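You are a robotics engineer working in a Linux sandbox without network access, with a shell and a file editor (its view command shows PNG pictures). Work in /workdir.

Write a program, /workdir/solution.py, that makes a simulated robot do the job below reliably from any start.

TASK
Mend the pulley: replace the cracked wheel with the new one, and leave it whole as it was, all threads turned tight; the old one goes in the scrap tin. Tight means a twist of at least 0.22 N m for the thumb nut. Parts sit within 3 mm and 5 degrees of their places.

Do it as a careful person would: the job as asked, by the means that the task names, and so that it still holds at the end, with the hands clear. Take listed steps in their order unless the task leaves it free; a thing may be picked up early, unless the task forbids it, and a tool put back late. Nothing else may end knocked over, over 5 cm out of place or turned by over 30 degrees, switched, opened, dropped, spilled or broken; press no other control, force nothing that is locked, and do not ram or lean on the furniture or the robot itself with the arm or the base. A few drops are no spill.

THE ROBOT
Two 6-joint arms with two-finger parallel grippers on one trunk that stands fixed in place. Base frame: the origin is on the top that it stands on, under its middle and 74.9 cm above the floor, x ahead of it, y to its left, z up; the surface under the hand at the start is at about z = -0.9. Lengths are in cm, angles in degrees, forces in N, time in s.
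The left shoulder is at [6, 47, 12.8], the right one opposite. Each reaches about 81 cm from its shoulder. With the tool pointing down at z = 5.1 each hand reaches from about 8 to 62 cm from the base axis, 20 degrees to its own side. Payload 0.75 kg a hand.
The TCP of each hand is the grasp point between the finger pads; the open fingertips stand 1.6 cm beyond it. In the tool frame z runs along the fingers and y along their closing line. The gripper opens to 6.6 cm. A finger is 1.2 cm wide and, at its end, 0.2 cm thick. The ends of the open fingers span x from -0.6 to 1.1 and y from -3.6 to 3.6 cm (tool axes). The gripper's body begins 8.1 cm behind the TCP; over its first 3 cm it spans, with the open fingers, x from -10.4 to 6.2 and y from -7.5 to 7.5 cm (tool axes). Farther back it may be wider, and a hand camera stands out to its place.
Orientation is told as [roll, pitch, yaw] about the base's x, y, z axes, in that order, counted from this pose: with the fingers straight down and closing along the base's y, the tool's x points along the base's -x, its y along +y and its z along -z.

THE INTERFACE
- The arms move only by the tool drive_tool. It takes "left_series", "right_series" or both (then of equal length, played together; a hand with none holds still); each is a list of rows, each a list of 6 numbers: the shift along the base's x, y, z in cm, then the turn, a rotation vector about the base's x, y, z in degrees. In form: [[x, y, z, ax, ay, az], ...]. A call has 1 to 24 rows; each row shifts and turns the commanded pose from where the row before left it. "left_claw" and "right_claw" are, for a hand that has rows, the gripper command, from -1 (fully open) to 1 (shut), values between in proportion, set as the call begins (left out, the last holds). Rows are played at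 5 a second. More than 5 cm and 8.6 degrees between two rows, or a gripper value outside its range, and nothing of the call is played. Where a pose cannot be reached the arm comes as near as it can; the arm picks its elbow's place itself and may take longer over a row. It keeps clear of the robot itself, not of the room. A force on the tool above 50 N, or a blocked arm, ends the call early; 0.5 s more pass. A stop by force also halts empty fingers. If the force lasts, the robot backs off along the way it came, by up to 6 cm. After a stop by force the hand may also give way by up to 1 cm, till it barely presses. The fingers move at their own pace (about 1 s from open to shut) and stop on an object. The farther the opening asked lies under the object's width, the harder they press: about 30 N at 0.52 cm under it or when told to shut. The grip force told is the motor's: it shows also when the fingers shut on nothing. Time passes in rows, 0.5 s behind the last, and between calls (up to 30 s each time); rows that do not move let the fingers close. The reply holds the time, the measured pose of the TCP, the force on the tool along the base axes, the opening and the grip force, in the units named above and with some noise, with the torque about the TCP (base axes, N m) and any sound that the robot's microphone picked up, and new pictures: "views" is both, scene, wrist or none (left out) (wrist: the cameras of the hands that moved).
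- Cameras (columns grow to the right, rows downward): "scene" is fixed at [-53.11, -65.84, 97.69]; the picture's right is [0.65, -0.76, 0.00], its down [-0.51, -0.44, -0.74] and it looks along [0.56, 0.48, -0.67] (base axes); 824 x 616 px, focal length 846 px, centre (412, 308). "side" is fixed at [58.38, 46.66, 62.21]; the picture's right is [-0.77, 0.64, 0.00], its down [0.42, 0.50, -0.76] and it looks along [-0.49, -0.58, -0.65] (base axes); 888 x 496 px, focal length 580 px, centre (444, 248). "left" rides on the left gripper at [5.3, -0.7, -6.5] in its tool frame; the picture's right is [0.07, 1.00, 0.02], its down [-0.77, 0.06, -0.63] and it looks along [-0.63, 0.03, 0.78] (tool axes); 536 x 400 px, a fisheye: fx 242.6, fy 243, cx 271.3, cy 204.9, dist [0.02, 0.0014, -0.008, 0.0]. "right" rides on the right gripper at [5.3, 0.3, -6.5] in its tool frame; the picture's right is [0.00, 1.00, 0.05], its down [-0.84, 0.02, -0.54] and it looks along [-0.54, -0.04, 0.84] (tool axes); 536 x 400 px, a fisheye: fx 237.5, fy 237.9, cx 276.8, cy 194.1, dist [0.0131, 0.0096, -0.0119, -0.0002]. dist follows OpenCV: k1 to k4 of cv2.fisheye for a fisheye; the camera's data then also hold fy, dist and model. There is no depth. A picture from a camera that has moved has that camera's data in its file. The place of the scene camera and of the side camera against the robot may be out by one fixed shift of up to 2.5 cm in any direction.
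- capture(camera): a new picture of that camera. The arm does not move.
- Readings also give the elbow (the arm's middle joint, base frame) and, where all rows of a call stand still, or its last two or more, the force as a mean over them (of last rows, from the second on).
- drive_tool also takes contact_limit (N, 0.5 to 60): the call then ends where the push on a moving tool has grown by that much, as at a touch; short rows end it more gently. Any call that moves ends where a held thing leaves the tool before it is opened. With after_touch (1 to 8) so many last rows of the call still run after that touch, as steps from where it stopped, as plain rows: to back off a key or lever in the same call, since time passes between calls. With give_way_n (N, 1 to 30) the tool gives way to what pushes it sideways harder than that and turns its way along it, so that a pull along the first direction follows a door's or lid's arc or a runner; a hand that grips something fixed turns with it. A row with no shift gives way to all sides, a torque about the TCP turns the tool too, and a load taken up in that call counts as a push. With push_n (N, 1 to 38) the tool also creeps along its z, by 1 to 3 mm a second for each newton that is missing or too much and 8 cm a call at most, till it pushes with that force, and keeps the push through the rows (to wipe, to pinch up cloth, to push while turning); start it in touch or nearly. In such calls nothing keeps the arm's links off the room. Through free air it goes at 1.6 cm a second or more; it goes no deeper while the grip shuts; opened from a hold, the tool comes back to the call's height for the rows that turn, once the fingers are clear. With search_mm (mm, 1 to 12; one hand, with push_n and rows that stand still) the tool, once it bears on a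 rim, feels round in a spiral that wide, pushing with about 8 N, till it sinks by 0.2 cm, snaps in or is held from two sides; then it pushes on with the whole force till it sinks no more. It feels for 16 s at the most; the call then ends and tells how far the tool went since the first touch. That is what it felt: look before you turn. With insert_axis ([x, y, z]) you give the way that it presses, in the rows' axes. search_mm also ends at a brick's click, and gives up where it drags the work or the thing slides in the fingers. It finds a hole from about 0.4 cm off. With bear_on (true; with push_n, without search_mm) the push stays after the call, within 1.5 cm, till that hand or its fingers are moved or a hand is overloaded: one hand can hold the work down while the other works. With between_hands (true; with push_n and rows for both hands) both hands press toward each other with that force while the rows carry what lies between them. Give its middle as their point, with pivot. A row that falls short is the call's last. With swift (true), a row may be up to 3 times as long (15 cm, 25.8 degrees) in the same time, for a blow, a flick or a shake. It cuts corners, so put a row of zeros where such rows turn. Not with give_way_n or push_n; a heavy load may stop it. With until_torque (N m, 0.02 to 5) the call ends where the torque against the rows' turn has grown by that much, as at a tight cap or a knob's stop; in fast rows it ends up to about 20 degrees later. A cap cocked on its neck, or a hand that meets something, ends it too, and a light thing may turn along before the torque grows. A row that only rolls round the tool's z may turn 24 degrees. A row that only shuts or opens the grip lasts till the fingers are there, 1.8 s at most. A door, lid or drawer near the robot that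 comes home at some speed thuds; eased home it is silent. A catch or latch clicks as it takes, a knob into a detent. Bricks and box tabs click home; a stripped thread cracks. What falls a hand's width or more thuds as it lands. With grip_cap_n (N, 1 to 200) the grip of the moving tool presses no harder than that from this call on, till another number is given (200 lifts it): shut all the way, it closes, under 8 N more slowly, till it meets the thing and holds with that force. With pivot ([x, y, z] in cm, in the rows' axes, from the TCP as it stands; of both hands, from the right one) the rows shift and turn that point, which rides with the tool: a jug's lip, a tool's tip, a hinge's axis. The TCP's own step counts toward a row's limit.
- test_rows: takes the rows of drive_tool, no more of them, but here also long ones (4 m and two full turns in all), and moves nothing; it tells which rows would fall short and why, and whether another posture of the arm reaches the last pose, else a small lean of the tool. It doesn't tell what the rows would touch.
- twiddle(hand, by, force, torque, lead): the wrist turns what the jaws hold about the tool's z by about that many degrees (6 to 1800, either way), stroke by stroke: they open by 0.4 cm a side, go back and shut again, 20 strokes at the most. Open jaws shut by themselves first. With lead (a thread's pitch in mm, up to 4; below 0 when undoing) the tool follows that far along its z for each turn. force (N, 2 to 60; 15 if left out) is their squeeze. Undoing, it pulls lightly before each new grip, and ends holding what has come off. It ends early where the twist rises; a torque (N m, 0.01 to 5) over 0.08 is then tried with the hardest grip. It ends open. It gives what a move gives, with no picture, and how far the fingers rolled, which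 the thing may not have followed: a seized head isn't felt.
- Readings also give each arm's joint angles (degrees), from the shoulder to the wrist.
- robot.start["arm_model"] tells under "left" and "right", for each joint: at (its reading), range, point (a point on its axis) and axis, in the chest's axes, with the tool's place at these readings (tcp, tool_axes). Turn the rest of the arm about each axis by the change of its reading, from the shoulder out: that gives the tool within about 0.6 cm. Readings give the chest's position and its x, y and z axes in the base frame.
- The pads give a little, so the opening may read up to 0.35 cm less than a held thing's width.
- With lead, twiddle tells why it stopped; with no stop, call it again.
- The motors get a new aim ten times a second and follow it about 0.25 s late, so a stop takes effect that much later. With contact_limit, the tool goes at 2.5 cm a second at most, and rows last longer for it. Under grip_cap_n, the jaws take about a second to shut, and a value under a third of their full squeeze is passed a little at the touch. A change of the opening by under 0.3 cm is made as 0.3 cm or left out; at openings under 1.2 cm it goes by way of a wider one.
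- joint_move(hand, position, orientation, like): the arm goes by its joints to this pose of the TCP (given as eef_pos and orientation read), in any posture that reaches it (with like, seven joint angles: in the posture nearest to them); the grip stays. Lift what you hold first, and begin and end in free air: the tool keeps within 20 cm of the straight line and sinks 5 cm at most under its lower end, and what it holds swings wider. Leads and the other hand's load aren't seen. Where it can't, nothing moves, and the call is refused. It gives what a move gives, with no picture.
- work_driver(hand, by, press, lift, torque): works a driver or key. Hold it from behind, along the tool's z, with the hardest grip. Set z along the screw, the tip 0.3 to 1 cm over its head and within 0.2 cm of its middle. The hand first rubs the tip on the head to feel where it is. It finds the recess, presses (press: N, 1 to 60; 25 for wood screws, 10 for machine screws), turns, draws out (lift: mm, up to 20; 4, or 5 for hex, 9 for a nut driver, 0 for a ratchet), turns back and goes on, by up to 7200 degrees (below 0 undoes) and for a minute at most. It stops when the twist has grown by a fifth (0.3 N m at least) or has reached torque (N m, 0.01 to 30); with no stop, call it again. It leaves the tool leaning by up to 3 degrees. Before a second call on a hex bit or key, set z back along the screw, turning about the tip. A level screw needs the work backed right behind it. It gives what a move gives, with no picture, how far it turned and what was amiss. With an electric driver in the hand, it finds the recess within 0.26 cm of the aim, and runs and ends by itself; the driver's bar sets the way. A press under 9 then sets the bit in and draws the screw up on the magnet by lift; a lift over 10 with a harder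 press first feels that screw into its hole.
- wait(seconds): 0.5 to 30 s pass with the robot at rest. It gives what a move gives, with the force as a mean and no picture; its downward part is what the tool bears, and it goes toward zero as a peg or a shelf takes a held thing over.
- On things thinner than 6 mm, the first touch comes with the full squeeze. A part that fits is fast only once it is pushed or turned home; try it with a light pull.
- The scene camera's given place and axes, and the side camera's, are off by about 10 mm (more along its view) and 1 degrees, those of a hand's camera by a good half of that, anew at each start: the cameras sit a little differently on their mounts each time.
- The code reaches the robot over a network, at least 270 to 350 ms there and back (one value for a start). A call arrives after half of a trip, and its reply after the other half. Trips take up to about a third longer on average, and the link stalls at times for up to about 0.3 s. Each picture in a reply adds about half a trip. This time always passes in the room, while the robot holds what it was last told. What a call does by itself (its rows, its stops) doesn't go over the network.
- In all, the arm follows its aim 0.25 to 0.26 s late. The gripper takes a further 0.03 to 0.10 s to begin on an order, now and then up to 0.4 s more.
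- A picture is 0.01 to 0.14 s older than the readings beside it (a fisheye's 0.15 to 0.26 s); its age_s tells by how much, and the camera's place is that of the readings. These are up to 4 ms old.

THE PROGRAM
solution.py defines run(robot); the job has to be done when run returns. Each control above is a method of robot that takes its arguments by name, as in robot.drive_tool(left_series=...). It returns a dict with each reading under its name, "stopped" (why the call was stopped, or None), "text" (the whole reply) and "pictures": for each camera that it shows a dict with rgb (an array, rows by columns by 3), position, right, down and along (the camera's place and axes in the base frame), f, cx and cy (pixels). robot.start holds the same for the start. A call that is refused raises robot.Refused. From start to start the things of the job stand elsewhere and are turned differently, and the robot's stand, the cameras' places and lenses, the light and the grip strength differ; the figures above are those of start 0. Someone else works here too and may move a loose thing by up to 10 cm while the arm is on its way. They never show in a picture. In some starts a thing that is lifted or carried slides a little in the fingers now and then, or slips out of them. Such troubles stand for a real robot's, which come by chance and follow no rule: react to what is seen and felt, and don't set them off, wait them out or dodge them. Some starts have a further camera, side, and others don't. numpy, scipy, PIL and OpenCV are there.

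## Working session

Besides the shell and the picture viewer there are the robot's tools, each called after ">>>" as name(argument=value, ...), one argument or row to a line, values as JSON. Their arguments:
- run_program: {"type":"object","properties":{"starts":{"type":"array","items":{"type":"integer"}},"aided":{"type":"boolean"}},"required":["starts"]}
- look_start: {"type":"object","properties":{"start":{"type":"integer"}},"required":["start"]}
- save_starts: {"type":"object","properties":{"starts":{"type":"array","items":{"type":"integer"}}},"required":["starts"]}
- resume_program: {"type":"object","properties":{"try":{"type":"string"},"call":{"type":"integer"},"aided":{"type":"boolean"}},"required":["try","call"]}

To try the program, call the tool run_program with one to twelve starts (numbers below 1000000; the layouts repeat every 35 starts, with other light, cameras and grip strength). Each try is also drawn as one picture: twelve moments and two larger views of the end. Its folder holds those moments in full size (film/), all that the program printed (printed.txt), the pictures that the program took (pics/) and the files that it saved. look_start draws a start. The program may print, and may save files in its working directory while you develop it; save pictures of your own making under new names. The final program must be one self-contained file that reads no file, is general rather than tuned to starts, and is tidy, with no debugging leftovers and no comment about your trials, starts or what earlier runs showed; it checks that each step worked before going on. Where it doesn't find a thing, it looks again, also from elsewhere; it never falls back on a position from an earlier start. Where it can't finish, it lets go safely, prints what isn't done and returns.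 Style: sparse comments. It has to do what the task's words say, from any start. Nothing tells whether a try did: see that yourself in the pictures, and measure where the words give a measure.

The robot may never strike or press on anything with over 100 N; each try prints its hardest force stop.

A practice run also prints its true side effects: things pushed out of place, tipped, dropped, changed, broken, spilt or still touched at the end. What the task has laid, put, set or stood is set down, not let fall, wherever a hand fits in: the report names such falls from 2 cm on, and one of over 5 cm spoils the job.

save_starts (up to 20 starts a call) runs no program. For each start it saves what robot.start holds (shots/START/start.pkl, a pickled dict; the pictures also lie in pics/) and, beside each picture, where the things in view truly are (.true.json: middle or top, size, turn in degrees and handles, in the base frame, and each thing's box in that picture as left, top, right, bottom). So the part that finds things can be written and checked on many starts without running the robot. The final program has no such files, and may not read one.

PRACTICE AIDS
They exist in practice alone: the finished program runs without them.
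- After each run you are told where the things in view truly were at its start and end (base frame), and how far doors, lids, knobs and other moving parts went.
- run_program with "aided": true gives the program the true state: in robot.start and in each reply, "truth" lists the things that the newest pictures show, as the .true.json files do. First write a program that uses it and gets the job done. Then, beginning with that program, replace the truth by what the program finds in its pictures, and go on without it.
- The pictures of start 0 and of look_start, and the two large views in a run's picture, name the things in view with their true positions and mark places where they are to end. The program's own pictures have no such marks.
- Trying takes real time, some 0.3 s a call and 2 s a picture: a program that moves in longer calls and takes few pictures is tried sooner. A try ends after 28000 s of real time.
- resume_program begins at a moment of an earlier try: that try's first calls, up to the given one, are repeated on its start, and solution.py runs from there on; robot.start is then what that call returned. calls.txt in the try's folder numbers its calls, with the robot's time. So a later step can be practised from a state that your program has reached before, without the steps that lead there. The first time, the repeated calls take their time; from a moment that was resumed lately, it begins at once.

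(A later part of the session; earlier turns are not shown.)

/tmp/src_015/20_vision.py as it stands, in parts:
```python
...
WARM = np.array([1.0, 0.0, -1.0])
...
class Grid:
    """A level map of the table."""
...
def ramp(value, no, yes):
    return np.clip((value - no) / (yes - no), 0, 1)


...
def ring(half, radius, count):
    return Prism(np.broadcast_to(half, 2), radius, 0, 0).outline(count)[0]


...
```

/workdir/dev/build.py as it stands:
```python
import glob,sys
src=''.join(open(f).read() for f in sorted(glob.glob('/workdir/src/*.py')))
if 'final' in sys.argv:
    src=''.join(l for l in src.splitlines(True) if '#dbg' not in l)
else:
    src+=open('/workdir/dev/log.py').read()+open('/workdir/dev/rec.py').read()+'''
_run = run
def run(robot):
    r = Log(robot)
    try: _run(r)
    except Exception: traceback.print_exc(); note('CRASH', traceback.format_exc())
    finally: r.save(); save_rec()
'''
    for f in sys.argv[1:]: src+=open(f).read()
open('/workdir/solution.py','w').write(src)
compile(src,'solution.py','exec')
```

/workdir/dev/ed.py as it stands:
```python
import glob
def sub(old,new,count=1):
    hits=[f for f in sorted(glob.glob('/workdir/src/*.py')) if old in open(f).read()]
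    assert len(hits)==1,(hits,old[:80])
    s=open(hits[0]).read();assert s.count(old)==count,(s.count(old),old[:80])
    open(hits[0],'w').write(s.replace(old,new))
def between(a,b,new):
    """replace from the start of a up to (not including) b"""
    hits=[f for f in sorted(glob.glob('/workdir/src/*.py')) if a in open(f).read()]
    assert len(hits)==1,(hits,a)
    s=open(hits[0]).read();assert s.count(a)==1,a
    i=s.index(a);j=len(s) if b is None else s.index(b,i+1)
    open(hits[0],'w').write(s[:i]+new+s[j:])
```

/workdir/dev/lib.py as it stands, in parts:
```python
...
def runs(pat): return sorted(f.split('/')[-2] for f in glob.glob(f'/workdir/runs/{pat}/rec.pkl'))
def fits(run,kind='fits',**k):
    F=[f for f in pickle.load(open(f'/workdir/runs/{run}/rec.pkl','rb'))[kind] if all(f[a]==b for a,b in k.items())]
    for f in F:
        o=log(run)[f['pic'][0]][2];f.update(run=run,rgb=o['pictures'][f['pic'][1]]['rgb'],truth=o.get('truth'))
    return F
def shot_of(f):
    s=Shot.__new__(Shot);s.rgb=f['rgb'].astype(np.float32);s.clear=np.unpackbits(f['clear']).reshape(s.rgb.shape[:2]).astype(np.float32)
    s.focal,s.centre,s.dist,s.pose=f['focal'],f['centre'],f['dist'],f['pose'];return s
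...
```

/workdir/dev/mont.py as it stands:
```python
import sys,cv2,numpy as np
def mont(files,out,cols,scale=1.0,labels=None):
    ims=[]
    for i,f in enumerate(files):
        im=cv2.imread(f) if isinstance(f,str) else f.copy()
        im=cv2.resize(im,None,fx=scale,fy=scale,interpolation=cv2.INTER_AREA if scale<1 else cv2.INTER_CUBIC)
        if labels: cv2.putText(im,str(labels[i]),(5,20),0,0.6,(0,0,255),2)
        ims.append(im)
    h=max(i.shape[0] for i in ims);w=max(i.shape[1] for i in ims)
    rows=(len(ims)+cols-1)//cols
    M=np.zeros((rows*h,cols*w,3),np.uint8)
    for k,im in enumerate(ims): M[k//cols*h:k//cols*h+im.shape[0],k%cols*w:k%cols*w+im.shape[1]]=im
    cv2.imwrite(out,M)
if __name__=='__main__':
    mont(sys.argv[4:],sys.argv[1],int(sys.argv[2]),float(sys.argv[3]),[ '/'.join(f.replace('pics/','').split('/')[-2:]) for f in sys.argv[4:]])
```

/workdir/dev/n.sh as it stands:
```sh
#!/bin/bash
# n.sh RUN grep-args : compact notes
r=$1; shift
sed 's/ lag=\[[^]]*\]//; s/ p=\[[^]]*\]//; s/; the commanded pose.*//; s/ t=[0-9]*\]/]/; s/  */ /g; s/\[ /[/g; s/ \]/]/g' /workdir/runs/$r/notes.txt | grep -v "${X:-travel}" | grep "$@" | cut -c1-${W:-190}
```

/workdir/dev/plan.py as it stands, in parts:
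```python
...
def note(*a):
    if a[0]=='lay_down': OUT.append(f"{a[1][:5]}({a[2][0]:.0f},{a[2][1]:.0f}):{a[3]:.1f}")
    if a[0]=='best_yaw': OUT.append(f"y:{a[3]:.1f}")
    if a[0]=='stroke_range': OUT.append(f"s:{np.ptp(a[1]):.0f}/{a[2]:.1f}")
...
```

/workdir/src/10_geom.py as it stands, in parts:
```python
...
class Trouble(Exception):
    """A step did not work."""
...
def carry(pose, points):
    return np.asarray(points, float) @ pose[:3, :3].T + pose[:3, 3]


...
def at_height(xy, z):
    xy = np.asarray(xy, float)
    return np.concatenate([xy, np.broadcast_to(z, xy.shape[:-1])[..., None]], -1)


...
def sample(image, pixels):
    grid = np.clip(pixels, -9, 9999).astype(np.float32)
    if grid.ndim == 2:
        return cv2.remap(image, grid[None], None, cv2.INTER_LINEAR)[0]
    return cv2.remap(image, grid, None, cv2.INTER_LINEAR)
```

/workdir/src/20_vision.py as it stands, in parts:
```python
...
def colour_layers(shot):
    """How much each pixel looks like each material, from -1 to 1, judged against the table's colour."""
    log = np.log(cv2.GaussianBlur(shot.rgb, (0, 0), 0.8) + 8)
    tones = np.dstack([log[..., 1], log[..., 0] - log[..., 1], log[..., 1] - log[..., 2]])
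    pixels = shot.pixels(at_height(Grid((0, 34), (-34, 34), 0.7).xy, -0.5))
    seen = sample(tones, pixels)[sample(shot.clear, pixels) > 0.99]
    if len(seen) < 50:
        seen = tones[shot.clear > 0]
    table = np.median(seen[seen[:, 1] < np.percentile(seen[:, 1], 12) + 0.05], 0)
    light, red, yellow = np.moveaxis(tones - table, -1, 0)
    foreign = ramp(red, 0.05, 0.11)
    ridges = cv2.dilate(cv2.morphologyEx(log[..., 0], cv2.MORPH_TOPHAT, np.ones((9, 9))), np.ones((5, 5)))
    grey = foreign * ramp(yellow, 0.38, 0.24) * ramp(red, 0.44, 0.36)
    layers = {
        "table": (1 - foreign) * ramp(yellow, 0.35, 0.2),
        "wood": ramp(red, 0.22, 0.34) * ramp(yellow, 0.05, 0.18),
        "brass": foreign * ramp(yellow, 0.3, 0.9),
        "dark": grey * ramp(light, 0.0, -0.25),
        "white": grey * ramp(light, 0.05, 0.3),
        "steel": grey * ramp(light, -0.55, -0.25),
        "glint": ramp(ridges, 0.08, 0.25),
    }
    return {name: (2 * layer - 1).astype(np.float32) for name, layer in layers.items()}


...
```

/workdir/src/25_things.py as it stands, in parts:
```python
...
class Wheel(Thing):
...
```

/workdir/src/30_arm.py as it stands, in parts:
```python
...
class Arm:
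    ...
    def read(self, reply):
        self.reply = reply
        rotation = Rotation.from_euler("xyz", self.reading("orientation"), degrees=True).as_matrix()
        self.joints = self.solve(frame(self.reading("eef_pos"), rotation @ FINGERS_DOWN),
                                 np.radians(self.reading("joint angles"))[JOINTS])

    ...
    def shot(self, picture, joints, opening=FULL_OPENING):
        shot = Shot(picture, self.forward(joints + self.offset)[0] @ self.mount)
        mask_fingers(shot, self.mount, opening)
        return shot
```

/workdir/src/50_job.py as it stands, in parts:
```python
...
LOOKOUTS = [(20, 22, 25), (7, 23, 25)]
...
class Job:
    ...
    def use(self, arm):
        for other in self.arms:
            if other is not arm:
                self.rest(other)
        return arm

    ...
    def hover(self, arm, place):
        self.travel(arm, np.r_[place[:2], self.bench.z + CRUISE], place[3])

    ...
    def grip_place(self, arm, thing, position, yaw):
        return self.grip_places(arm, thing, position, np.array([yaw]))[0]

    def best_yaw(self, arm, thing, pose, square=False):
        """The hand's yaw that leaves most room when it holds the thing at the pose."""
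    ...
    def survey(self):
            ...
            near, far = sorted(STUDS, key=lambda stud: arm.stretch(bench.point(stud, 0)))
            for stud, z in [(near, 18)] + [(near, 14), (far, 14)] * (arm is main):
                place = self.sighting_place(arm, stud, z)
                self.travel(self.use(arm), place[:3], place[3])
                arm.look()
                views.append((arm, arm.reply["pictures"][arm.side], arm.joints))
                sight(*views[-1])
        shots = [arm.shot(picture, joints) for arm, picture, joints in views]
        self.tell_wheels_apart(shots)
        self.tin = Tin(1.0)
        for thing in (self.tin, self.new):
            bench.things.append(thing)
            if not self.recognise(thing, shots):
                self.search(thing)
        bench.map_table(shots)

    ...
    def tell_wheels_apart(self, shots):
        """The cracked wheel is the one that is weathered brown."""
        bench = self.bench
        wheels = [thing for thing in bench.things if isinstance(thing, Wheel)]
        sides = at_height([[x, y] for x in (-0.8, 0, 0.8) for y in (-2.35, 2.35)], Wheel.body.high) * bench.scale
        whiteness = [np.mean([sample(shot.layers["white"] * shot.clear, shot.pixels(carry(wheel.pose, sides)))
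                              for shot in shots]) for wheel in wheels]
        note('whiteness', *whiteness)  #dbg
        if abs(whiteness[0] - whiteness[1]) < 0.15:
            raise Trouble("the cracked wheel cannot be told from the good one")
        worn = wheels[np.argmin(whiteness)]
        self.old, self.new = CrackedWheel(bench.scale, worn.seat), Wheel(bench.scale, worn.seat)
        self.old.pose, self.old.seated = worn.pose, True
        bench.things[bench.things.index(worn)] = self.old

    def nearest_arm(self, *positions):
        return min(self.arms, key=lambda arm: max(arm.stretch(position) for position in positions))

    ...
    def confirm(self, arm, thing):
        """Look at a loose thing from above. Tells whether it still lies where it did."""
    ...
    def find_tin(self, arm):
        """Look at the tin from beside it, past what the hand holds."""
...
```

View /tmp/w.png

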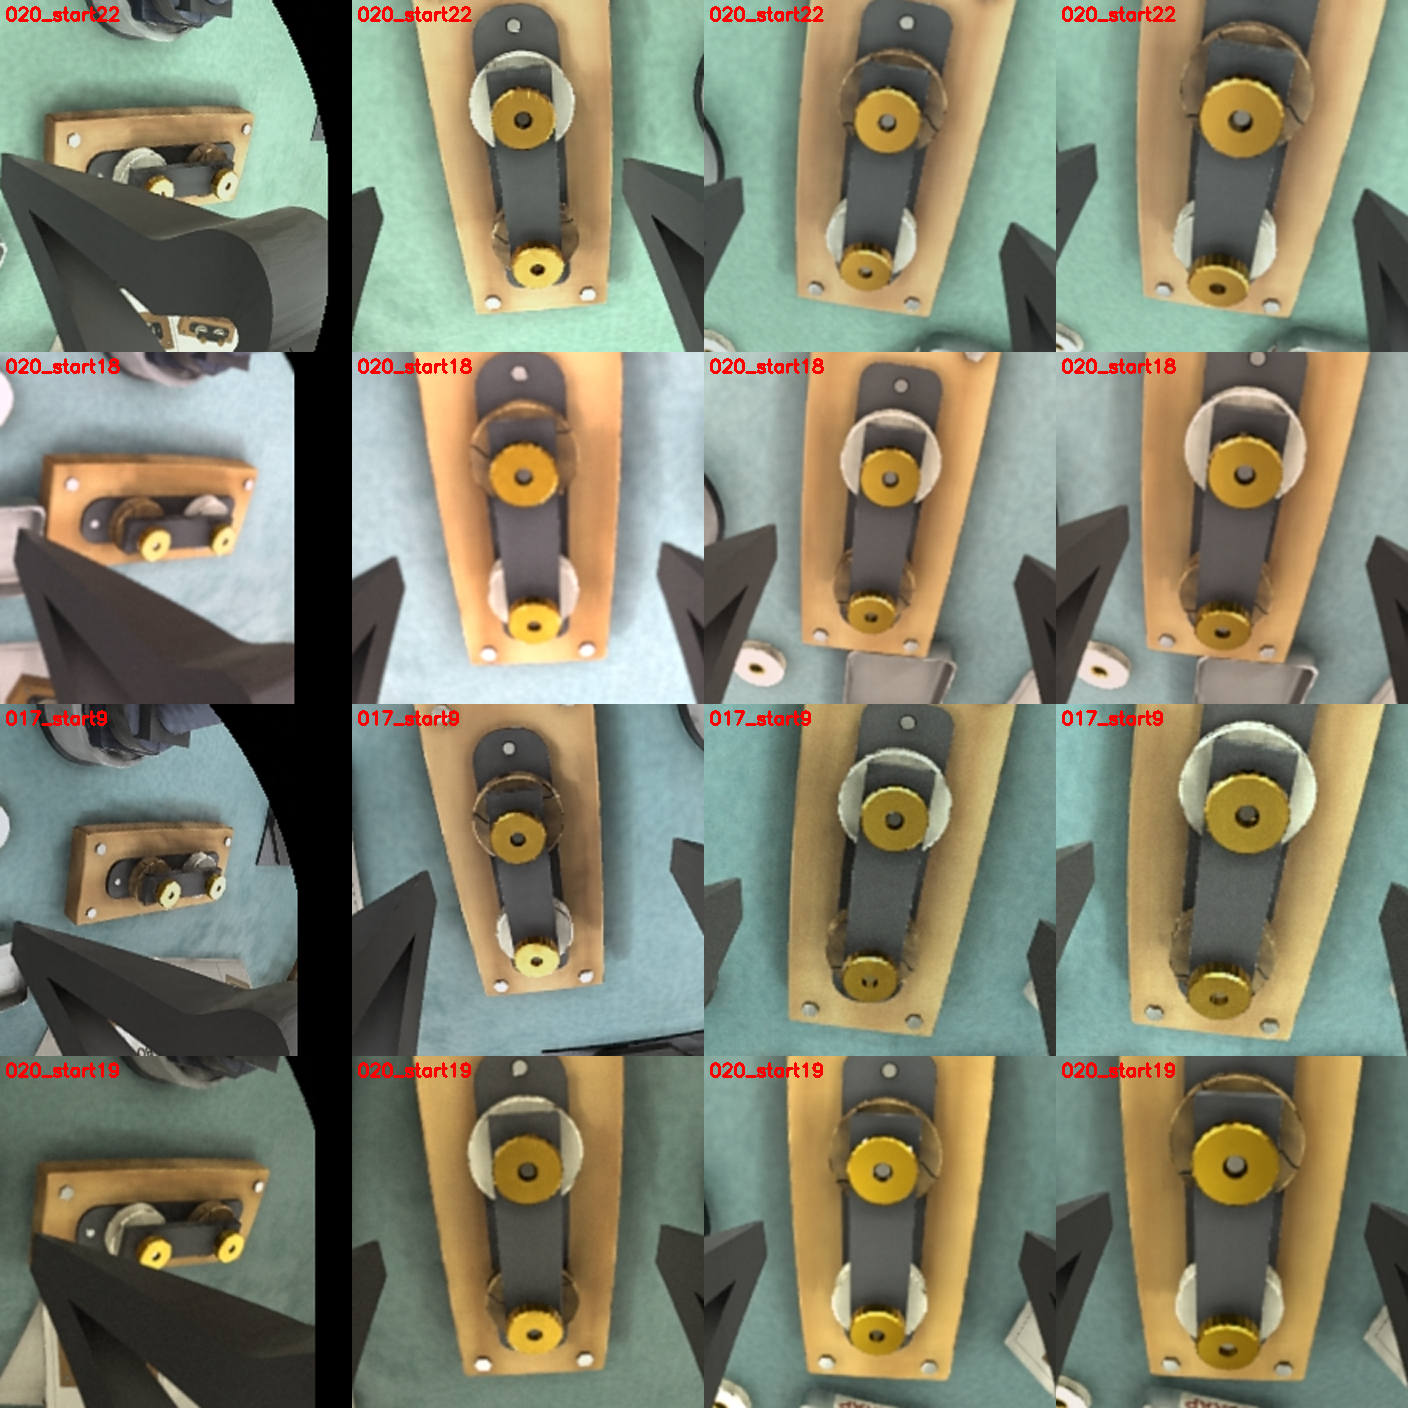

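```bash
cd /workdir && dev/n.sh 020_start18 -E "recognise|TROUBLE|STEP" | head -70
cat > dev/w2.py <<'EOF'
exec(open('/workdir/dev/lib.py').read())
def tones(shot):
    log = np.log(cv2.GaussianBlur(shot.rgb, (0, 0), 0.8) + 8)
    tones = np.dstack([log[..., 1], log[..., 0] - log[..., 1], log[..., 1] - log[..., 2]])
    pixels = shot.pixels(at_height(Grid((0, 34), (-34, 34), 0.7).xy, -0.5))
    seen = sample(tones, pixels)[sample(shot.clear, pixels) > 0.99]
    table = np.median(seen[seen[:, 1] < np.percentile(seen[:, 1], 12) + 0.05], 0)
    return tones-table,table
seen=set()
for r in runs('01[47]*')+runs('020*'):
    k=r.split('_')[1]
    if k in seen: continue
    seen.add(k)
    out=[]
    for name,pts in (('new wheel',at_height(Wheel.face,1.5)),('strap',at_height(ring((5.9,1),0.3,30),1)),('scrap tin',at_height(ring((4.3,2.9),1,30),0.3))):
        V=[]
        for f in fits(r,name=name,where='recognise'):
            if f['result'][1]>0.5:
                s=shot_of(f);t,tab=tones(s);px=s.pixels(carry(f['result'][0],pts*f['scale']));ok=sample(s.clear,px)>0.99
                if ok.sum()>5: V.append(np.median(sample(t,px)[ok],0))
        if V: out.append(f"{name} {np.min(V,0)} {np.max(V,0)}")
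    print(r,*out)
EOF
python dev/w2.py
```

```text
[0] STEP find the pulley, the new wheel and the tin
[23] TROUBLE the cracked wheel cannot be told from the good one
[46] recognise scrap tin 0.79 1.00 [20.8 -16. -0.56] [20.69 -16.09 -0.08] 89.36
[46] recognise new wheel 0.54 0.93 [7.2 -15.2 -0.56] [7.18 -15.3 -0.58] 0.00
[46] STEP take the first nut off
[117] STEP take the second nut off
[189] STEP take the strap off
[224] STEP put the cracked wheel in the tin
[248] recognise scrap tin 0.77 0.99 [20.89 -16.19 -0.56] [20.69 -16.12 -0.32] 90.04
[266] recognise cracked wheel 0.77 0.81 [20.42 -15.76 -0.02] [20.63 -15.82 -0.15] -0.00
[268] recognise scrap tin 0.78 1.00 [20.89 -16.22 -0.56] [20.71 -16.11 -0.32] 89.96
[268] STEP fit the new wheel
[271] not recognised new wheel [np.float64(0.4191470146179199)]
[273] not recognised new wheel [np.float64(0.2973994314670563)]
[275] recognise new wheel 0.52 0.92 [6.8 -16. -0.56] [6.86 -15.83 -0.56] -0.00
[278] not recognised new wheel [np.float64(0.42788761854171753)]
[280] not recognised new wheel [np.float64(0.3338685393333435)]
[282] recognise new wheel 0.61 0.93 [6.8 -16. -0.56] [6.9 -15.84 -0.58] 0.00
[285] not recognised new wheel [np.float64(0.3074362576007843)]
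[287] not recognised new wheel [np.float64(0.3595547676086426)]
[289] recognise new wheel 0.70 1.00 [6.8 -16. -0.56] [6.85 -15.88 -0.57] -0.00
[292] not recognised new wheel [np.float64(0.37340983748435974)]
[294] not recognised new wheel [np.float64(0.3007797598838806)]
[296] recognise new wheel 0.58 0.99 [6.8 -16. -0.56] [6.86 -15.87 -0.56] -0.00
[296] TROUBLE the new wheel keeps moving
[299] recognise new wheel 0.55 0.94 [7.36 -15.97 -0.56] [7.27 -15.95 -0.6] 0.00
[343] STEP put the strap back
[347] recognise strap 1.00 0.98 [23.42 23.12 -0.56] [23.28 23.21 -0.48] 135.37
[387] STEP screw the first nut on
[391] recognise thumb nut 1.00 1.00 [11.23 -24.26 -0.56] [11.23 -24.05 -0.7] 0.00
[442] TROUBLE the thumb nut did not go over the stud
[448] TROUBLE the thumb nut sits askew in the fingers
[470] recognise thumb nut 1.00 1.00 [10.22 -16.95 -0.56] [10.36 -17.03 -0.61] 0.00
[485] TROUBLE stopped in row 10 (right hand): the held thing left the tool
[491] recognise thumb nut 0.83 0.70 [17.47 -28.14 -0.56] [17.71 -28.17 -0.56] 0.00
[494] recognise thumb nut 0.97 0.85 [17.91 -28.57 -0.56] [18.03 -28.34 -0.61] 0.00
[569] recognise thumb nut 1.00 0.93 [29.21 -34.31 -0.56] [29.42 -34.19 -0.43] -0.00
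[663] STEP screw the second nut on
[667] recognise thumb nut 1.00 1.00 [14.48 20.53 -0.56] [14.62 20.45 -0.53] 0.00
[753] STEP tighten the first nut
[785] STEP tighten the second nut
[816] STEP go over the first nut again
[834] STEP go over the second nut again
014_start0 new wheel [0.48 0.13 0.02] [0.62 0.15 0.03] strap [-0.48  0.16  0.01] [-0.44  0.17  0.02] scrap tin [0.18 0.16 0.07] [0.29 0.17 0.07]
014_start1 new wheel [ 0.49  0.17 -0.02] [ 0.54  0.18 -0.01] strap [-0.44  0.18 -0.02] [-0.44  0.18 -0.02] scrap tin [0.17 0.2  0.01] [0.24 0.21 0.03]
014_start2 new wheel [0.38 0.18 0.03] [0.38 0.18 0.03] strap [-0.55  0.2  -0.03] [-0.55  0.2  -0.03] scrap tin [-0.15  0.18  0.02] [0.04 0.19 0.04]
014_start20 new wheel [0.61 0.3  0.06] [0.61 0.3  0.06] scrap tin [0.05 0.28 0.  ] [0.09 0.29 0.01]
014_start24 new wheel [ 0.38  0.2  -0.04] [ 0.38  0.2  -0.04] scrap tin [-0.04  0.18  0.04] [-0.02  0.21  0.06]
014_start4 new wheel [ 0.34  0.17 -0.06] [ 0.34  0.17 -0.06] scrap tin [0.09 0.16 0.  ] [0.09 0.16 0.  ]
014_start5 new wheel [ 0.28  0.17 -0.02] [0.28 0.18 0.01] strap [-0.52  0.19 -0.01] [-0.52  0.19 -0.01] scrap tin [-0.1   0.19  0.05] [0.02 0.2  0.07]
014_start6 new wheel [ 0.32  0.14 -0.  ] [0.39 0.24 0.08] strap [-0.49  0.13 -0.03] [-0.49  0.13 -0.03] scrap tin [ 0.16  0.17 -0.01] [ 0.2   0.18 -0.01]
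014_start7 new wheel [0.45 0.09 0.03] [0.57 0.13 0.04] strap [-0.51  0.17  0.03] [-0.51  0.17  0.03] scrap tin [0.02 0.18 0.08] [0.17 0.19 0.12]
014_start8 new wheel [ 0.41  0.22 -0.02] [0.51 0.24 0.12] strap [-0.53  0.19  0.02] [-0.53  0.19  0.02] scrap tin [0.1  0.21 0.09] [0.17 0.22 0.09]
017_start11 new wheel [ 0.38  0.21 -0.19] [ 0.38  0.21 -0.19] scrap tin [ 0.31  0.2  -0.04] [ 0.34  0.2  -0.03]
017_start12 new wheel [ 0.49  0.29 -0.  ] [0.56 0.31 0.02] strap [-0.47  0.27 -0.02] [-0.47  0.27 -0.02] scrap tin [-0.11  0.27  0.02] [0.14 0.27 0.06]
017_start13 new wheel [ 0.49  0.15 -0.03] [0.69 0.17 0.03] strap [-0.54  0.17 -0.04] [-0.54  0.17 -0.04] scrap tin [ 0.12  0.18 -0.  ] [0.26 0.2  0.  ]
017_start14 new wheel [ 0.36  0.1  -0.15] [ 0.49  0.19 -0.03] strap [-0.33  0.15 -0.05] [-0.33  0.15 -0.05] scrap tin [ 0.02  0.17 -0.01] [0.2  0.18 0.  ]
017_start15 new wheel [ 0.65  0.13 -0.06] [ 0.71  0.14 -0.02] strap [-0.29  0.26 -0.08] [-0.29  0.26 -0.08] scrap tin [ 0.12  0.24 -0.03] [ 0.25  0.26 -0.01]
017_start9 new wheel [ 0.29  0.16 -0.01] [0.36 0.18 0.01] strap [-0.56  0.21  0.02] [-0.56  0.21  0.02] scrap tin [-0.09  0.19  0.04] [0.1  0.2  0.05]
020_start17 new wheel [ 0.41  0.28 -0.17] [ 0.51  0.29 -0.13] strap [-0.52  0.27 -0.06] [-0.52  0.27 -0.06] scrap tin [ 0.11  0.25 -0.02] [0.26 0.27 0.  ]
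020_start18 new wheel [ 0.17  0.09 -0.  ] [0.22 0.17 0.03] strap [-0.68  0.16  0.01] [-0.68  0.16  0.01] scrap tin [-0.18  0.18  0.04] [0.02 0.18 0.05]
020_start19 new wheel [ 0.51  0.19 -0.05] [0.72 0.2  0.09] strap [-0.39  0.19 -0.02] [-0.39  0.19 -0.02] scrap tin [0.14 0.15 0.  ] [0.38 0.18 0.04]
020_start21 new wheel [0.76 0.22 0.06] [0.76 0.24 0.08] strap [-0.41  0.2  -0.02] [-0.27  0.2  -0.02] scrap tin [0.07 0.19 0.05] [0.23 0.21 0.06]
020_start22
020_start26 new wheel [ 0.41  0.22 -0.11] [ 0.59  0.23 -0.11] strap [-0.46  0.22 -0.12] [-0.46  0.22 -0.12] scrap tin [ 0.31  0.2  -0.1 ] [ 0.65  0.22 -0.08]
```

```bash
cd /workdir && cat dev/tin.py; cat dev/resume.py; python - <<'EOF'
exec(open('dev/ed.py').read())
between('        whiteness = [np.mean(', '        self.old, self.new = Cracked', '''        colours = np.array([[sample(shot.rgb, shot.pixels(carry(wheel.pose, sides))) for shot in shots]
                            for wheel in wheels])
        brownness = np.median(np.log(colours + 8) @ WARM, (1, 2))
        note('brownness', brownness)  #dbg
        if np.ptp(brownness) < 0.15:
            raise Trouble("the cracked wheel cannot be told from the good one")
        worn = wheels[brownness.argmax()]
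''')
sub("self.tell_wheels_apart(shots)","self.tell_wheels_apart(shots[2 * len(LOOKOUTS):])")
sub('"white": grey * ramp(light, 0.05, 0.3),','"white": grey * ramp(light, -0.1, 0.15),')
EOF
cat > dev/s1.py <<'EOF'

def _steps(self):
    def peek():
        thing = self.new
        for _ in range(3):
            arm = self.use(self.nearest_arm(thing.position))
            yaw = self.best_yaw(arm, thing, thing.pose)
            self.hover(arm, self.grip_place(arm, thing, thing.position, yaw))
            if self.confirm(arm, thing): break
    return [("survey", self.survey), ("peek", peek), ("tin", lambda: self.find_tin(self.nearest_arm(self.tin.position)))]
Job.steps = _steps
Job.withdraw = lambda self: None
_persist = Job.persist
Job.persist = lambda self, step, attempts=2: _persist(self, step, 2)
EOF
python dev/build.py dev/s1.py
```

```text
exec(open('/workdir/dev/lib.py').read())
def rimlayer(shot):
    light=np.log(cv2.GaussianBlur(shot.rgb[...,0],(0,0),0.8)+8)
    top=cv2.morphologyEx(light,cv2.MORPH_TOPHAT,np.ones((9,9),np.uint8))
    return (2*ramp(cv2.dilate(top,np.ones((5,5),np.uint8)),0.08,0.25)-1).astype(np.float32)
rows=[("steel",[2.7],ring((5.3,3.9),1.0,36)),("steel",[2.7],ring((3.5,2.2),1.0,16)),("table",[0,2.7],ring((7.1,5.6),1.2,44)),("table",[2.7],ring((5.7,4.2),1.0,36)),("glint",[2.7],ring((6.1,4.65),1.2,60)),("steel",[2.7],ring((7.3,5.8),1.2,44)),("steel",[0.3,2.7],ring((5.3,3.9),1.0,36))]
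W=[(1,0,1,-.5,1,-.5,0),(0,0,1,-.5,1,-.5,1),(0,0,1,-.7,.5,-.5,1),(0,0,1,-1,.5,-.3,.7)]
G=Grid((-14,50),(-46,46),0.5);out=[]
for r in runs(sys.argv[1]):
    S=fits(r,'shots',masked=True);T0=[t for t in log(r)[0][2]['truth'] if t['name']=='pulley strap'][0]
    P={f['pic'] for f in fits(r,name='scrap tin')}
    for f in [f for i,f in enumerate(S) if i<4 or i%12==0 or f['pic'] in P and i<60 or f['held']=='cracked wheel' and i<40]:
        shot=shot_of(f);shot.layers['rim']=rimlayer(shot);z=f['bench'][2,3]
        tin=next(t for i in range(f['pic'][0],-1,-1) for t in log(r)[i][2].get('truth',[]) if t['name']=='scrap tin')
        p=level([*(np.array(tin.get('centre',tin.get('top')))[:2]+f['bench'][:2,3]-T0['centre'][:2]),z],tin['yaw']*DEG)
        vis=sample(shot.clear,shot.pixels(carry(p,at_height(Tin.body.outline(40)[0],2.7)))).mean()
        maps=[np.max([G.view(shot,shot.layers[n],z+h) for h in hs],0) for n,hs,_ in rows]
        M=np.array([[G.mean_over(m,o,y) for m,(_,_,o) in zip(maps,rows)] for y in np.arange(0,180,6)*DEG])
        near=norm(G.xy-p[:2,3])<1.6;far=norm(G.xy-p[:2,3])>3
        sc=[np.tensordot(w,M,(0,1)).max(0)/np.abs(w).sum() for w in W]
        out.append([int(r.split('start')[1]),f['pic'][0],vis,norm(shot.pose[:2,3]-p[:2,3]),*[s[near].max() for s in sc],*[s[far].max() for s in sc]])
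out=np.array(out);np.save('/tmp/tin.npy',out);n=len(W)
good=(out[:,2]>0.9)&(out[:,3]<22)
print(good.sum(),len(out));print('hit min',np.sort(out[good,4:4+n],0)[:4].T,'median',np.median(out[good,4:4+n],0));print('false max',np.sort(out[:,4+n:],0)[-4:].T)
print('margin',np.sort(out[good,4:4+n]-out[good,4+n:],0)[:4].T)
"""resume.py RUN N EXTRA.py: builds a solution.py that restores the job's state after call N and runs experiment(job)"""
import sys,pickle,types,zlib,base64,subprocess,numpy as np
run,N=sys.argv[1],int(sys.argv[2]);L=pickle.load(open(f'/workdir/runs/{run}/log.pkl','rb'))
class Fake:
    class Refused(Exception): pass
    start=L[0][2];i=0
    def __getattr__(s,n):
        def g(**k):
            s.i+=1
            if s.i>N: raise SystemExit
            return L[s.i][2]
        return g
M=types.ModuleType('sol');sys.modules['sol']=M;G=M.__dict__
exec(compile(open(f'/workdir/runs/{run}/solution.py').read(),'solution.py','exec'),G)
try: G['_run'](G['Log'](Fake()))
except SystemExit: pass
job=G['REC']['job'];job.robot=None
for a in job.arms: a.robot=a.reply=None
job.bench.open_air=job.bench.open_air.round(1).astype(np.float32)
blob=base64.b64encode(zlib.compress(pickle.dumps(job),9)).decode()
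open('/tmp/state.py','w').write(f'''
def _run(robot):
    import zlib,base64,io
    class U(pickle.Unpickler):
        def find_class(s,m,n): return globals()[n] if m=='sol' else super().find_class(m,n)
    job=U(io.BytesIO(zlib.decompress(base64.b64decode({blob!r})))).load();job.robot=robot;REC['job']=job
    for a in job.arms: a.robot=robot;a.read(robot.start);a.place=np.r_[a.position,a.roll]
    experiment(job)
''')
subprocess.run(['python','/workdir/dev/build.py','/tmp/state.py',*sys.argv[3:]]);print(len(blob))
```

>>> run_program(
  starts=[22,100,101,102,103,104,105,106,107,108,109,110],
  aided=true,
)

```text
start 22: the program ran to its end; ended at 74 s after 28 calls; force stops 0; side effects: none; picture: runs/021_start22/film.png
truly, at the start (base frame, cm): wheel middle [1.1, -23.4, 0.5], turned -113.0 degrees; wheel middle [17.6, -0.7, 4.4], turned -90.0 degrees; pulley strap middle [17.6, 3.7, 5.9], turned -90.0 degrees; thumb nut middle [17.6, 8.1, 7.1], turned -90.0 degrees; thumb nut middle [17.6, -0.7, 7.1], turned -90.0 degrees; cracked wheel middle [17.6, 8.1, 4.4], turned -90.0 degrees; scrap tin top [27.4, -20.8, 0.2], turned -107.0 degrees; scrap tin middle [27.4, -20.8, 1.2], turned -107.0 degrees; leaflet middle [47.1, 14.8, 12.2], turned -98.0 degrees
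truly, at the end (base frame, cm): wheel middle [1.1, -23.4, 0.5], turned -113.0 degrees; wheel middle [17.6, -0.7, 4.4], turned -90.0 degrees; pulley strap middle [17.6, 3.7, 5.9], turned -90.0 degrees; thumb nut middle [17.6, 8.1, 7.1], turned -90.0 degrees; thumb nut middle [17.6, -0.7, 7.1], turned -90.0 degrees; cracked wheel middle [17.6, 8.1, 4.4], turned -90.0 degrees; scrap tin top [27.4, -20.8, 0.2], turned -107.0 degrees; scrap tin middle [27.4, -20.8, 1.2], turned -107.0 degrees; leaflet middle [47.1, 14.8, 12.2], turned -98.0 degrees
The pulley is mended.

start 100: the program ran to its end; ended at 73 s after 28 calls; force stops 0; side effects: none; picture: runs/021_start100/film.png
truly, at the start (base frame, cm): wheel middle [15.5, -15.4, 0.6], turned -51.0 degrees; wheel middle [15.8, 3.3, 4.5], turned -95.0 degrees; pulley strap middle [16.2, 7.7, 6.0], turned -95.0 degrees; thumb nut middle [16.6, 12.1, 7.3], turned -95.0 degrees; thumb nut middle [15.8, 3.3, 7.3], turned -95.0 degrees; cracked wheel middle [16.6, 12.1, 4.5], turned -95.0 degrees; scrap tin top [27.1, -22.5, 0.3], turned -102.0 degrees; leaflet middle [38.5, 10.5, 12.2], turned -82.0 degrees; scrap tin middle [27.1, -22.5, 1.2], turned -102.0 degrees
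truly, at the end (base frame, cm): wheel middle [15.5, -15.4, 0.6], turned -51.0 degrees; wheel middle [15.8, 3.3, 4.5], turned -95.0 degrees; pulley strap middle [16.2, 7.7, 6.0], turned -95.0 degrees; thumb nut middle [16.6, 12.1, 7.3], turned -95.0 degrees; thumb nut middle [15.8, 3.3, 7.3], turned -95.0 degrees; cracked wheel middle [16.6, 12.1, 4.5], turned -95.0 degrees; scrap tin top [27.1, -22.5, 0.3], turned -102.0 degrees; scrap tin middle [27.1, -22.5, 1.2], turned -102.0 degrees; leaflet middle [38.5, 10.5, 12.2], turned -82.0 degrees
The pulley is mended.

start 101: the program ran to its end; ended at 77 s after 28 calls; force stops 0; side effects: none; picture: runs/021_start101/film.png
truly, at the start (base frame, cm): wheel middle [6.0, -8.4, 0.4], turned -8.0 degrees; wheel middle [16.9, -2.1, 4.5], turned -93.0 degrees; pulley strap middle [17.2, 2.5, 6.1], turned -93.0 degrees; thumb nut middle [17.4, 7.2, 7.4], turned -93.0 degrees; thumb nut middle [16.9, -2.1, 7.4], turned -93.0 degrees; cracked wheel middle [17.4, 7.2, 4.5], turned -93.0 degrees; scrap tin top [1.8, -21.4, 0.0], turned -165.0 degrees; leaflet middle [38.8, 3.3, 12.3], turned -75.0 degrees; scrap tin middle [1.8, -21.4, 1.0], turned -165.0 degrees
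truly, at the end (base frame, cm): wheel middle [6.0, -8.4, 0.4], turned -8.0 degrees; wheel middle [16.9, -2.1, 4.5], turned -93.0 degrees; pulley strap middle [17.2, 2.5, 6.1], turned -93.0 degrees; thumb nut middle [17.4, 7.2, 7.4], turned -93.0 degrees; thumb nut middle [16.9, -2.1, 7.4], turned -93.0 degrees; cracked wheel middle [17.4, 7.2, 4.5], turned -93.0 degrees; scrap tin top [1.8, -21.4, 0.0], turned -165.0 degrees; scrap tin middle [1.8, -21.4, 1.0], turned -165.0 degrees; leaflet middle [38.8, 3.3, 12.3], turned -75.0 degrees
The pulley is mended.

start 102: the program ran to its end; ended at 76 s after 28 calls; force stops 0; side effects: none; picture: runs/021_start102/film.png
truly, at the start (base frame, cm): wheel middle [15.5, 14.2, 5.0], turned -89.0 degrees; wheel middle [12.4, -9.4, 0.8], turned 153.0 degrees; pulley strap middle [15.6, 9.5, 6.6], turned -89.0 degrees; thumb nut middle [15.5, 14.2, 8.0], turned -89.0 degrees; thumb nut middle [15.7, 4.7, 8.0], turned -89.0 degrees; cracked wheel middle [15.7, 4.7, 5.0], turned -89.0 degrees; scrap tin top [26.1, -11.4, 0.4], turned -93.0 degrees; leaflet middle [45.2, 8.1, 12.9], turned -88.0 degrees; scrap tin middle [26.1, -11.4, 1.4], turned -93.0 degrees
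truly, at the end (base frame, cm): wheel middle [15.5, 14.2, 5.0], turned -89.0 degrees; wheel middle [12.4, -9.4, 0.8], turned 153.0 degrees; pulley strap middle [15.6, 9.5, 6.6], turned -89.0 degrees; thumb nut middle [15.5, 14.2, 8.0], turned -89.0 degrees; thumb nut middle [15.7, 4.7, 8.0], turned -89.0 degrees; cracked wheel middle [15.7, 4.7, 5.0], turned -89.0 degrees; scrap tin top [26.1, -11.4, 0.4], turned -93.0 degrees; scrap tin middle [26.1, -11.4, 1.4], turned -93.0 degrees; leaflet middle [45.2, 8.1, 12.9], turned -88.0 degrees
The pulley is mended.

start 103: the program ran to its end; ended at 76 s after 28 calls; force stops 0; side effects: none; picture: runs/021_start103/film.png
truly, at the start (base frame, cm): wheel middle [30.6, 7.0, 0.3], turned -133.0 degrees; wheel middle [17.0, -2.4, 4.0], turned 94.0 degrees; pulley strap middle [17.3, -6.6, 5.4], turned 94.0 degrees; thumb nut middle [17.6, -10.8, 6.7], turned 94.0 degrees; thumb nut middle [17.0, -2.4, 6.7], turned 94.0 degrees; cracked wheel middle [17.6, -10.8, 4.0], turned 94.0 degrees; scrap tin top [16.7, 27.8, -0.1], turned 134.0 degrees; scrap tin middle [16.7, 27.8, 0.9], turned 134.0 degrees
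truly, at the end (base frame, cm): wheel middle [30.6, 7.0, 0.3], turned -133.0 degrees; wheel middle [17.0, -2.4, 4.0], turned 94.0 degrees; pulley strap middle [17.3, -6.6, 5.4], turned 94.0 degrees; thumb nut middle [17.6, -10.8, 6.7], turned 94.0 degrees; thumb nut middle [17.0, -2.4, 6.7], turned 94.0 degrees; cracked wheel middle [17.6, -10.8, 4.0], turned 94.0 degrees; scrap tin top [16.7, 27.8, -0.1], turned 134.0 degrees; scrap tin middle [16.7, 27.8, 0.9], turned 134.0 degrees; leaflet middle [-17.0, -15.7, 13.1], turned 91.0 degrees
The pulley is mended.

start 104: the program ran to its end; ended at 73 s after 28 calls; force stops 0; side effects: none; picture: runs/021_start104/film.png
truly, at the start (base frame, cm): wheel middle [0.7, -20.1, -0.1], turned 163.0 degrees; wheel middle [15.0, 6.3, 4.1], turned -84.0 degrees; pulley strap middle [14.5, 11.0, 5.6], turned -84.0 degrees; thumb nut middle [14.0, 15.6, 7.0], turned -84.0 degrees; thumb nut middle [15.0, 6.3, 7.0], turned -84.0 degrees; cracked wheel middle [14.0, 15.6, 4.1], turned -84.0 degrees; scrap tin top [12.2, -9.5, -0.5], turned 10.0 degrees; leaflet middle [42.8, 10.0, 12.0], turned -103.0 degrees; scrap tin middle [12.2, -9.5, 0.4], turned 10.0 degrees
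truly, at the end (base frame, cm): wheel middle [0.7, -20.1, -0.1], turned 163.0 degrees; wheel middle [15.0, 6.3, 4.1], turned -84.0 degrees; pulley strap middle [14.5, 11.0, 5.6], turned -84.0 degrees; thumb nut middle [14.0, 15.6, 7.0], turned -84.0 degrees; thumb nut middle [15.0, 6.3, 7.0], turned -84.0 degrees; cracked wheel middle [14.0, 15.6, 4.1], turned -84.0 degrees; scrap tin top [12.2, -9.5, -0.5], turned 10.0 degrees; scrap tin middle [12.2, -9.5, 0.4], turned 10.0 degrees; leaflet middle [42.8, 10.0, 12.0], turned -103.0 degrees
The pulley is mended.

start 105: the program ran to its end; ended at 78 s after 28 calls; force stops 0; side effects: none; picture: runs/021_start105/film.png
truly, at the start (base frame, cm): wheel middle [18.5, 4.8, 3.9], turned -97.0 degrees; wheel middle [2.1, -14.7, -0.2], turned -59.0 degrees; pulley strap middle [18.0, 0.2, 5.4], turned -97.0 degrees; thumb nut middle [18.5, 4.8, 6.8], turned -97.0 degrees; thumb nut middle [17.4, -4.3, 6.8], turned -97.0 degrees; cracked wheel middle [17.4, -4.3, 3.9], turned -97.0 degrees; scrap tin top [14.3, -25.1, -0.6], turned -7.0 degrees; scrap tin middle [14.3, -25.1, 0.4], turned -7.0 degrees; leaflet middle [45.5, 0.9, 12.6], turned -109.0 degrees
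truly, at the end (base frame, cm): wheel middle [18.5, 4.8, 3.9], turned -97.0 degrees; wheel middle [2.1, -14.7, -0.2], turned -59.0 degrees; pulley strap middle [18.0, 0.2, 5.4], turned -97.0 degrees; thumb nut middle [18.5, 4.8, 6.8], turned -97.0 degrees; thumb nut middle [17.4, -4.3, 6.8], turned -97.0 degrees; cracked wheel middle [17.4, -4.3, 3.9], turned -97.0 degrees; scrap tin top [14.3, -25.1, -0.6], turned -7.0 degrees; scrap tin middle [14.3, -25.1, 0.4], turned -7.0 degrees
The pulley is mended.

start 106: the program ran to its end; ended at 72 s after 28 calls; force stops 0; side effects: none; picture: runs/021_start106/film.png
truly, at the start (base frame, cm): wheel middle [17.0, 8.2, 4.1], turned -90.0 degrees; wheel middle [10.5, -11.8, 0.4], turned -64.0 degrees; pulley strap middle [17.0, 4.1, 5.4], turned -90.0 degrees; thumb nut middle [17.0, 8.2, 6.6], turned -90.0 degrees; thumb nut middle [17.0, 0.0, 6.6], turned -90.0 degrees; cracked wheel middle [17.0, 0.0, 4.1], turned -90.0 degrees; scrap tin top [32.5, -26.3, 0.1], turned -66.0 degrees; leaflet middle [48.3, 10.4, 12.8], turned -99.0 degrees; scrap tin middle [32.5, -26.3, 1.1], turned -66.0 degrees
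truly, at the end (base frame, cm): wheel middle [17.0, 8.2, 4.1], turned -90.0 degrees; wheel middle [10.5, -11.8, 0.4], turned -64.0 degrees; pulley strap middle [17.0, 4.1, 5.4], turned -90.0 degrees; thumb nut middle [17.0, 8.2, 6.6], turned -90.0 degrees; thumb nut middle [17.0, 0.0, 6.6], turned -90.0 degrees; cracked wheel middle [17.0, 0.0, 4.1], turned -90.0 degrees; scrap tin top [32.5, -26.3, 0.1], turned -66.0 degrees; scrap tin middle [32.5, -26.3, 1.1], turned -66.0 degrees; leaflet middle [48.3, 10.4, 12.8], turned -99.0 degrees
The pulley is mended.

start 107: the program ran to its end; ended at 74 s after 28 calls; force stops 0; side effects: none; picture: runs/021_start107/film.png
truly, at the start (base frame, cm): wheel middle [14.6, 12.0, 4.4], turned -84.0 degrees; wheel middle [5.5, -14.9, 0.2], turned 8.0 degrees; pulley strap middle [15.1, 7.3, 5.9], turned -84.0 degrees; thumb nut middle [14.6, 12.0, 7.3], turned -84.0 degrees; thumb nut middle [15.6, 2.6, 7.3], turned -84.0 degrees; cracked wheel middle [15.6, 2.6, 4.4], turned -84.0 degrees; scrap tin top [21.1, -17.2, -0.2], turned -115.0 degrees; leaflet middle [40.6, 0.8, 11.7], turned -78.0 degrees; scrap tin middle [21.1, -17.2, 0.8], turned -115.0 degrees
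truly, at the end (base frame, cm): wheel middle [14.6, 12.0, 4.4], turned -84.0 degrees; wheel middle [5.5, -14.9, 0.2], turned 8.0 degrees; pulley strap middle [15.1, 7.3, 5.9], turned -84.0 degrees; thumb nut middle [14.6, 12.0, 7.3], turned -84.0 degrees; thumb nut middle [15.6, 2.6, 7.3], turned -84.0 degrees; cracked wheel middle [15.6, 2.6, 4.4], turned -84.0 degrees; scrap tin top [21.1, -17.2, -0.2], turned -115.0 degrees; scrap tin middle [21.1, -17.2, 0.8], turned -115.0 degrees; leaflet middle [40.6, 0.8, 11.7], turned -78.0 degrees
The pulley is mended.

start 108: the program ran to its end; ended at 72 s after 28 calls; force stops 0; side effects: none; picture: runs/021_start108/film.png
truly, at the start (base frame, cm): wheel middle [28.9, -4.0, 0.3], turned -78.0 degrees; wheel middle [15.8, 8.7, 4.1], turned -83.0 degrees; pulley strap middle [15.3, 13.0, 5.5], turned -83.0 degrees; thumb nut middle [14.8, 17.3, 6.8], turned -83.0 degrees; thumb nut middle [15.8, 8.7, 6.8], turned -83.0 degrees; cracked wheel middle [14.8, 17.3, 4.1], turned -83.0 degrees; scrap tin top [31.8, -17.1, -0.1], turned -110.0 degrees; leaflet middle [39.5, 23.6, 12.8], turned -90.0 degrees; scrap tin middle [31.8, -17.1, 0.9], turned -110.0 degrees
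truly, at the end (base frame, cm): wheel middle [28.9, -4.0, 0.3], turned -78.0 degrees; wheel middle [15.8, 8.7, 4.1], turned -83.0 degrees; pulley strap middle [15.3, 13.0, 5.5], turned -83.0 degrees; thumb nut middle [14.8, 17.3, 6.8], turned -83.0 degrees; thumb nut middle [15.8, 8.7, 6.8], turned -83.0 degrees; cracked wheel middle [14.8, 17.3, 4.1], turned -83.0 degrees; scrap tin top [31.8, -17.1, -0.1], turned -110.0 degrees; leaflet middle [39.5, 23.6, 12.8], turned -90.0 degrees; scrap tin middle [31.8, -17.1, 0.9], turned -110.0 degrees
The pulley is mended.

start 109: the program ran to its end; ended at 78 s after 28 calls; force stops 0; side effects: none; picture: runs/021_start109/film.png
truly, at the start (base frame, cm): wheel middle [8.5, -13.1, 0.5], turned -122.0 degrees; wheel middle [16.6, -0.1, 4.1], turned -88.0 degrees; pulley strap middle [16.5, 4.0, 5.4], turned -88.0 degrees; thumb nut middle [16.4, 8.1, 6.6], turned -88.0 degrees; thumb nut middle [16.6, -0.1, 6.6], turned -88.0 degrees; cracked wheel middle [16.4, 8.1, 4.1], turned -88.0 degrees; scrap tin top [32.5, -24.1, 0.2], turned -85.0 degrees; leaflet middle [39.0, 17.0, 13.2], turned -102.0 degrees; scrap tin middle [32.5, -24.1, 1.1], turned -85.0 degrees
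truly, at the end (base frame, cm): wheel middle [8.5, -13.1, 0.5], turned -122.0 degrees; wheel middle [16.6, -0.1, 4.1], turned -88.0 degrees; pulley strap middle [16.5, 4.0, 5.4], turned -88.0 degrees; thumb nut middle [16.4, 8.1, 6.6], turned -88.0 degrees; thumb nut middle [16.6, -0.1, 6.6], turned -88.0 degrees; cracked wheel middle [16.4, 8.1, 4.1], turned -88.0 degrees; scrap tin top [32.5, -24.1, 0.2], turned -85.0 degrees; scrap tin middle [32.5, -24.1, 1.1], turned -85.0 degrees; leaflet middle [39.0, 17.0, 13.2], turned -102.0 degrees
The pulley is mended.

start 110: the program ran to its end; ended at 75 s after 28 calls; force stops 0; side effects: none; picture: runs/021_start110/film.png
truly, at the start (base frame, cm): wheel middle [8.4, -12.5, -0.2], turned -92.0 degrees; wheel middle [13.7, 5.6, 3.9], turned -85.0 degrees; pulley strap middle [13.4, 10.2, 5.4], turned -85.0 degrees; thumb nut middle [13.0, 14.8, 6.7], turned -85.0 degrees; thumb nut middle [13.7, 5.6, 6.7], turned -85.0 degrees; cracked wheel middle [13.0, 14.8, 3.9], turned -85.0 degrees; scrap tin top [19.8, -15.2, -0.6], turned -75.0 degrees; leaflet middle [42.6, 5.6, 13.1], turned -80.0 degrees; scrap tin middle [19.8, -15.2, 0.3], turned -75.0 degrees
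truly, at the end (base frame, cm): wheel middle [8.4, -12.5, -0.2], turned -92.0 degrees; wheel middle [13.7, 5.6, 3.9], turned -85.0 degrees; pulley strap middle [13.4, 10.2, 5.4], turned -85.0 degrees; thumb nut middle [13.0, 14.8, 6.7], turned -85.0 degrees; thumb nut middle [13.7, 5.6, 6.7], turned -85.0 degrees; cracked wheel middle [13.0, 14.8, 3.9], turned -85.0 degrees; scrap tin top [19.8, -15.2, -0.6], turned -75.0 degrees; scrap tin middle [19.8, -15.2, 0.3], turned -75.0 degrees; leaflet middle [42.6, 5.6, 13.1], turned -80.0 degrees
The pulley is mended.
```

```bash
cd /workdir && for r in runs/021_*; do r=${r#runs/}; echo -n "$r "; dev/n.sh $r -E "brownness|recognise|TROUBLE|mount|sighting" | sed 's/^\[[0-9]*\] //; s/recognise //; s/\(scrap \|new \)//; s/sighting [a-z]* /s/' | awk '{if($1=="tin"||$1=="wheel")printf "%s %s/%s; ",$1,$2,$3; else if($1~/^s0|^s1/) printf "%s ",substr($1,2); else printf "%s; ",$0}'; echo; done
```

```text
021_start100 mount 1.00; mount 1.00; 0.97 0.94 0.97 0.96 0.94 0.95 0.91 0.93 brownness [0.18 0.56]; tin 0.94/0.99; wheel 1.00/1.00; wheel 1.00/1.00; tin 0.98/1.00; 
021_start101 mount 1.00; mount 1.00; 0.94 0.97 0.94 0.96 0.94 0.96 0.92 0.90 brownness [0.12 0.48]; tin 0.99/0.79; wheel 1.00/0.99; wheel 0.99/0.99; tin 0.91/1.00; 
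021_start102 mount 1.00; mount 1.00; 0.94 0.94 0.92 0.98 0.94 0.96 0.90 0.84 brownness [0.39 0.03]; tin 0.74/0.51; wheel 1.00/0.89; wheel 1.00/1.00; tin 0.89/0.49; 
021_start103 mount 1.00; mount 1.00; 0.93 0.90 0.97 0.97 0.95 0.96 0.94 0.95 brownness [0.64 0.23]; tin 0.93/1.00; wheel 1.00/0.76; wheel 1.00/0.96; tin 0.84/0.97; 
021_start104 mount 1.00; mount 0.95; 0.92 0.92 0.87 0.73 0.93 0.95 0.92 0.79 brownness [0.14 0.49]; tin 0.57/1.00; wheel 1.00/1.00; wheel 1.00/1.00; tin 0.90/1.00; 
021_start105 mount 1.00; mount 0.93; 0.94 0.93 0.94 0.74 0.95 0.94 0.91 0.80 brownness [0.69 0.21]; tin 0.86/0.57; wheel 1.00/0.93; wheel 1.00/0.96; tin 0.90/1.00; 
021_start106 mount 0.98; mount 0.93; 0.95 0.95 0.97 0.97 0.95 0.94 0.92 0.94 brownness [0.5 0.15]; tin 0.75/0.71; wheel 0.91/0.92; wheel 1.00/0.96; tin 0.81/0.71; 
021_start107 mount 1.00; mount 1.00; 0.95 0.95 0.84 0.65 0.85 0.96 0.90 0.75 brownness [0.46 0.11]; tin 0.97/0.54; wheel 1.00/0.92; wheel 1.00/1.00; tin 0.90/0.47; 
021_start108 mount 1.00; mount 1.00; 0.96 0.96 0.93 0.92 0.94 0.95 0.90 0.90 brownness [0.11 0.45]; tin 0.73/0.85; wheel 0.97/0.92; wheel 0.56/0.96; tin 0.83/0.78; 
021_start109 mount 1.00; mount 1.00; 0.97 0.96 0.97 1.00 0.95 0.95 0.95 0.81 brownness [0.23 0.68]; tin 0.86/0.78; wheel 0.94/0.97; wheel 0.86/1.00; tin 0.74/1.00; 
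021_start110 mount 0.98; mount 1.00; 0.90 0.97 0.95 0.96 0.92 0.97 0.93 0.78 brownness [0.18 0.59]; tin 0.86/0.66; wheel 0.98/0.81; wheel 1.00/0.94; tin 0.80/0.56; 
021_start22 mount 1.00; mount 1.00; 0.95 0.96 0.93 0.88 0.95 0.96 0.91 0.82 brownness [0.08 0.44]; tin 0.79/0.50; wheel 0.78/1.00; wheel 1.00/0.97; tin 0.81/0.49; 
```

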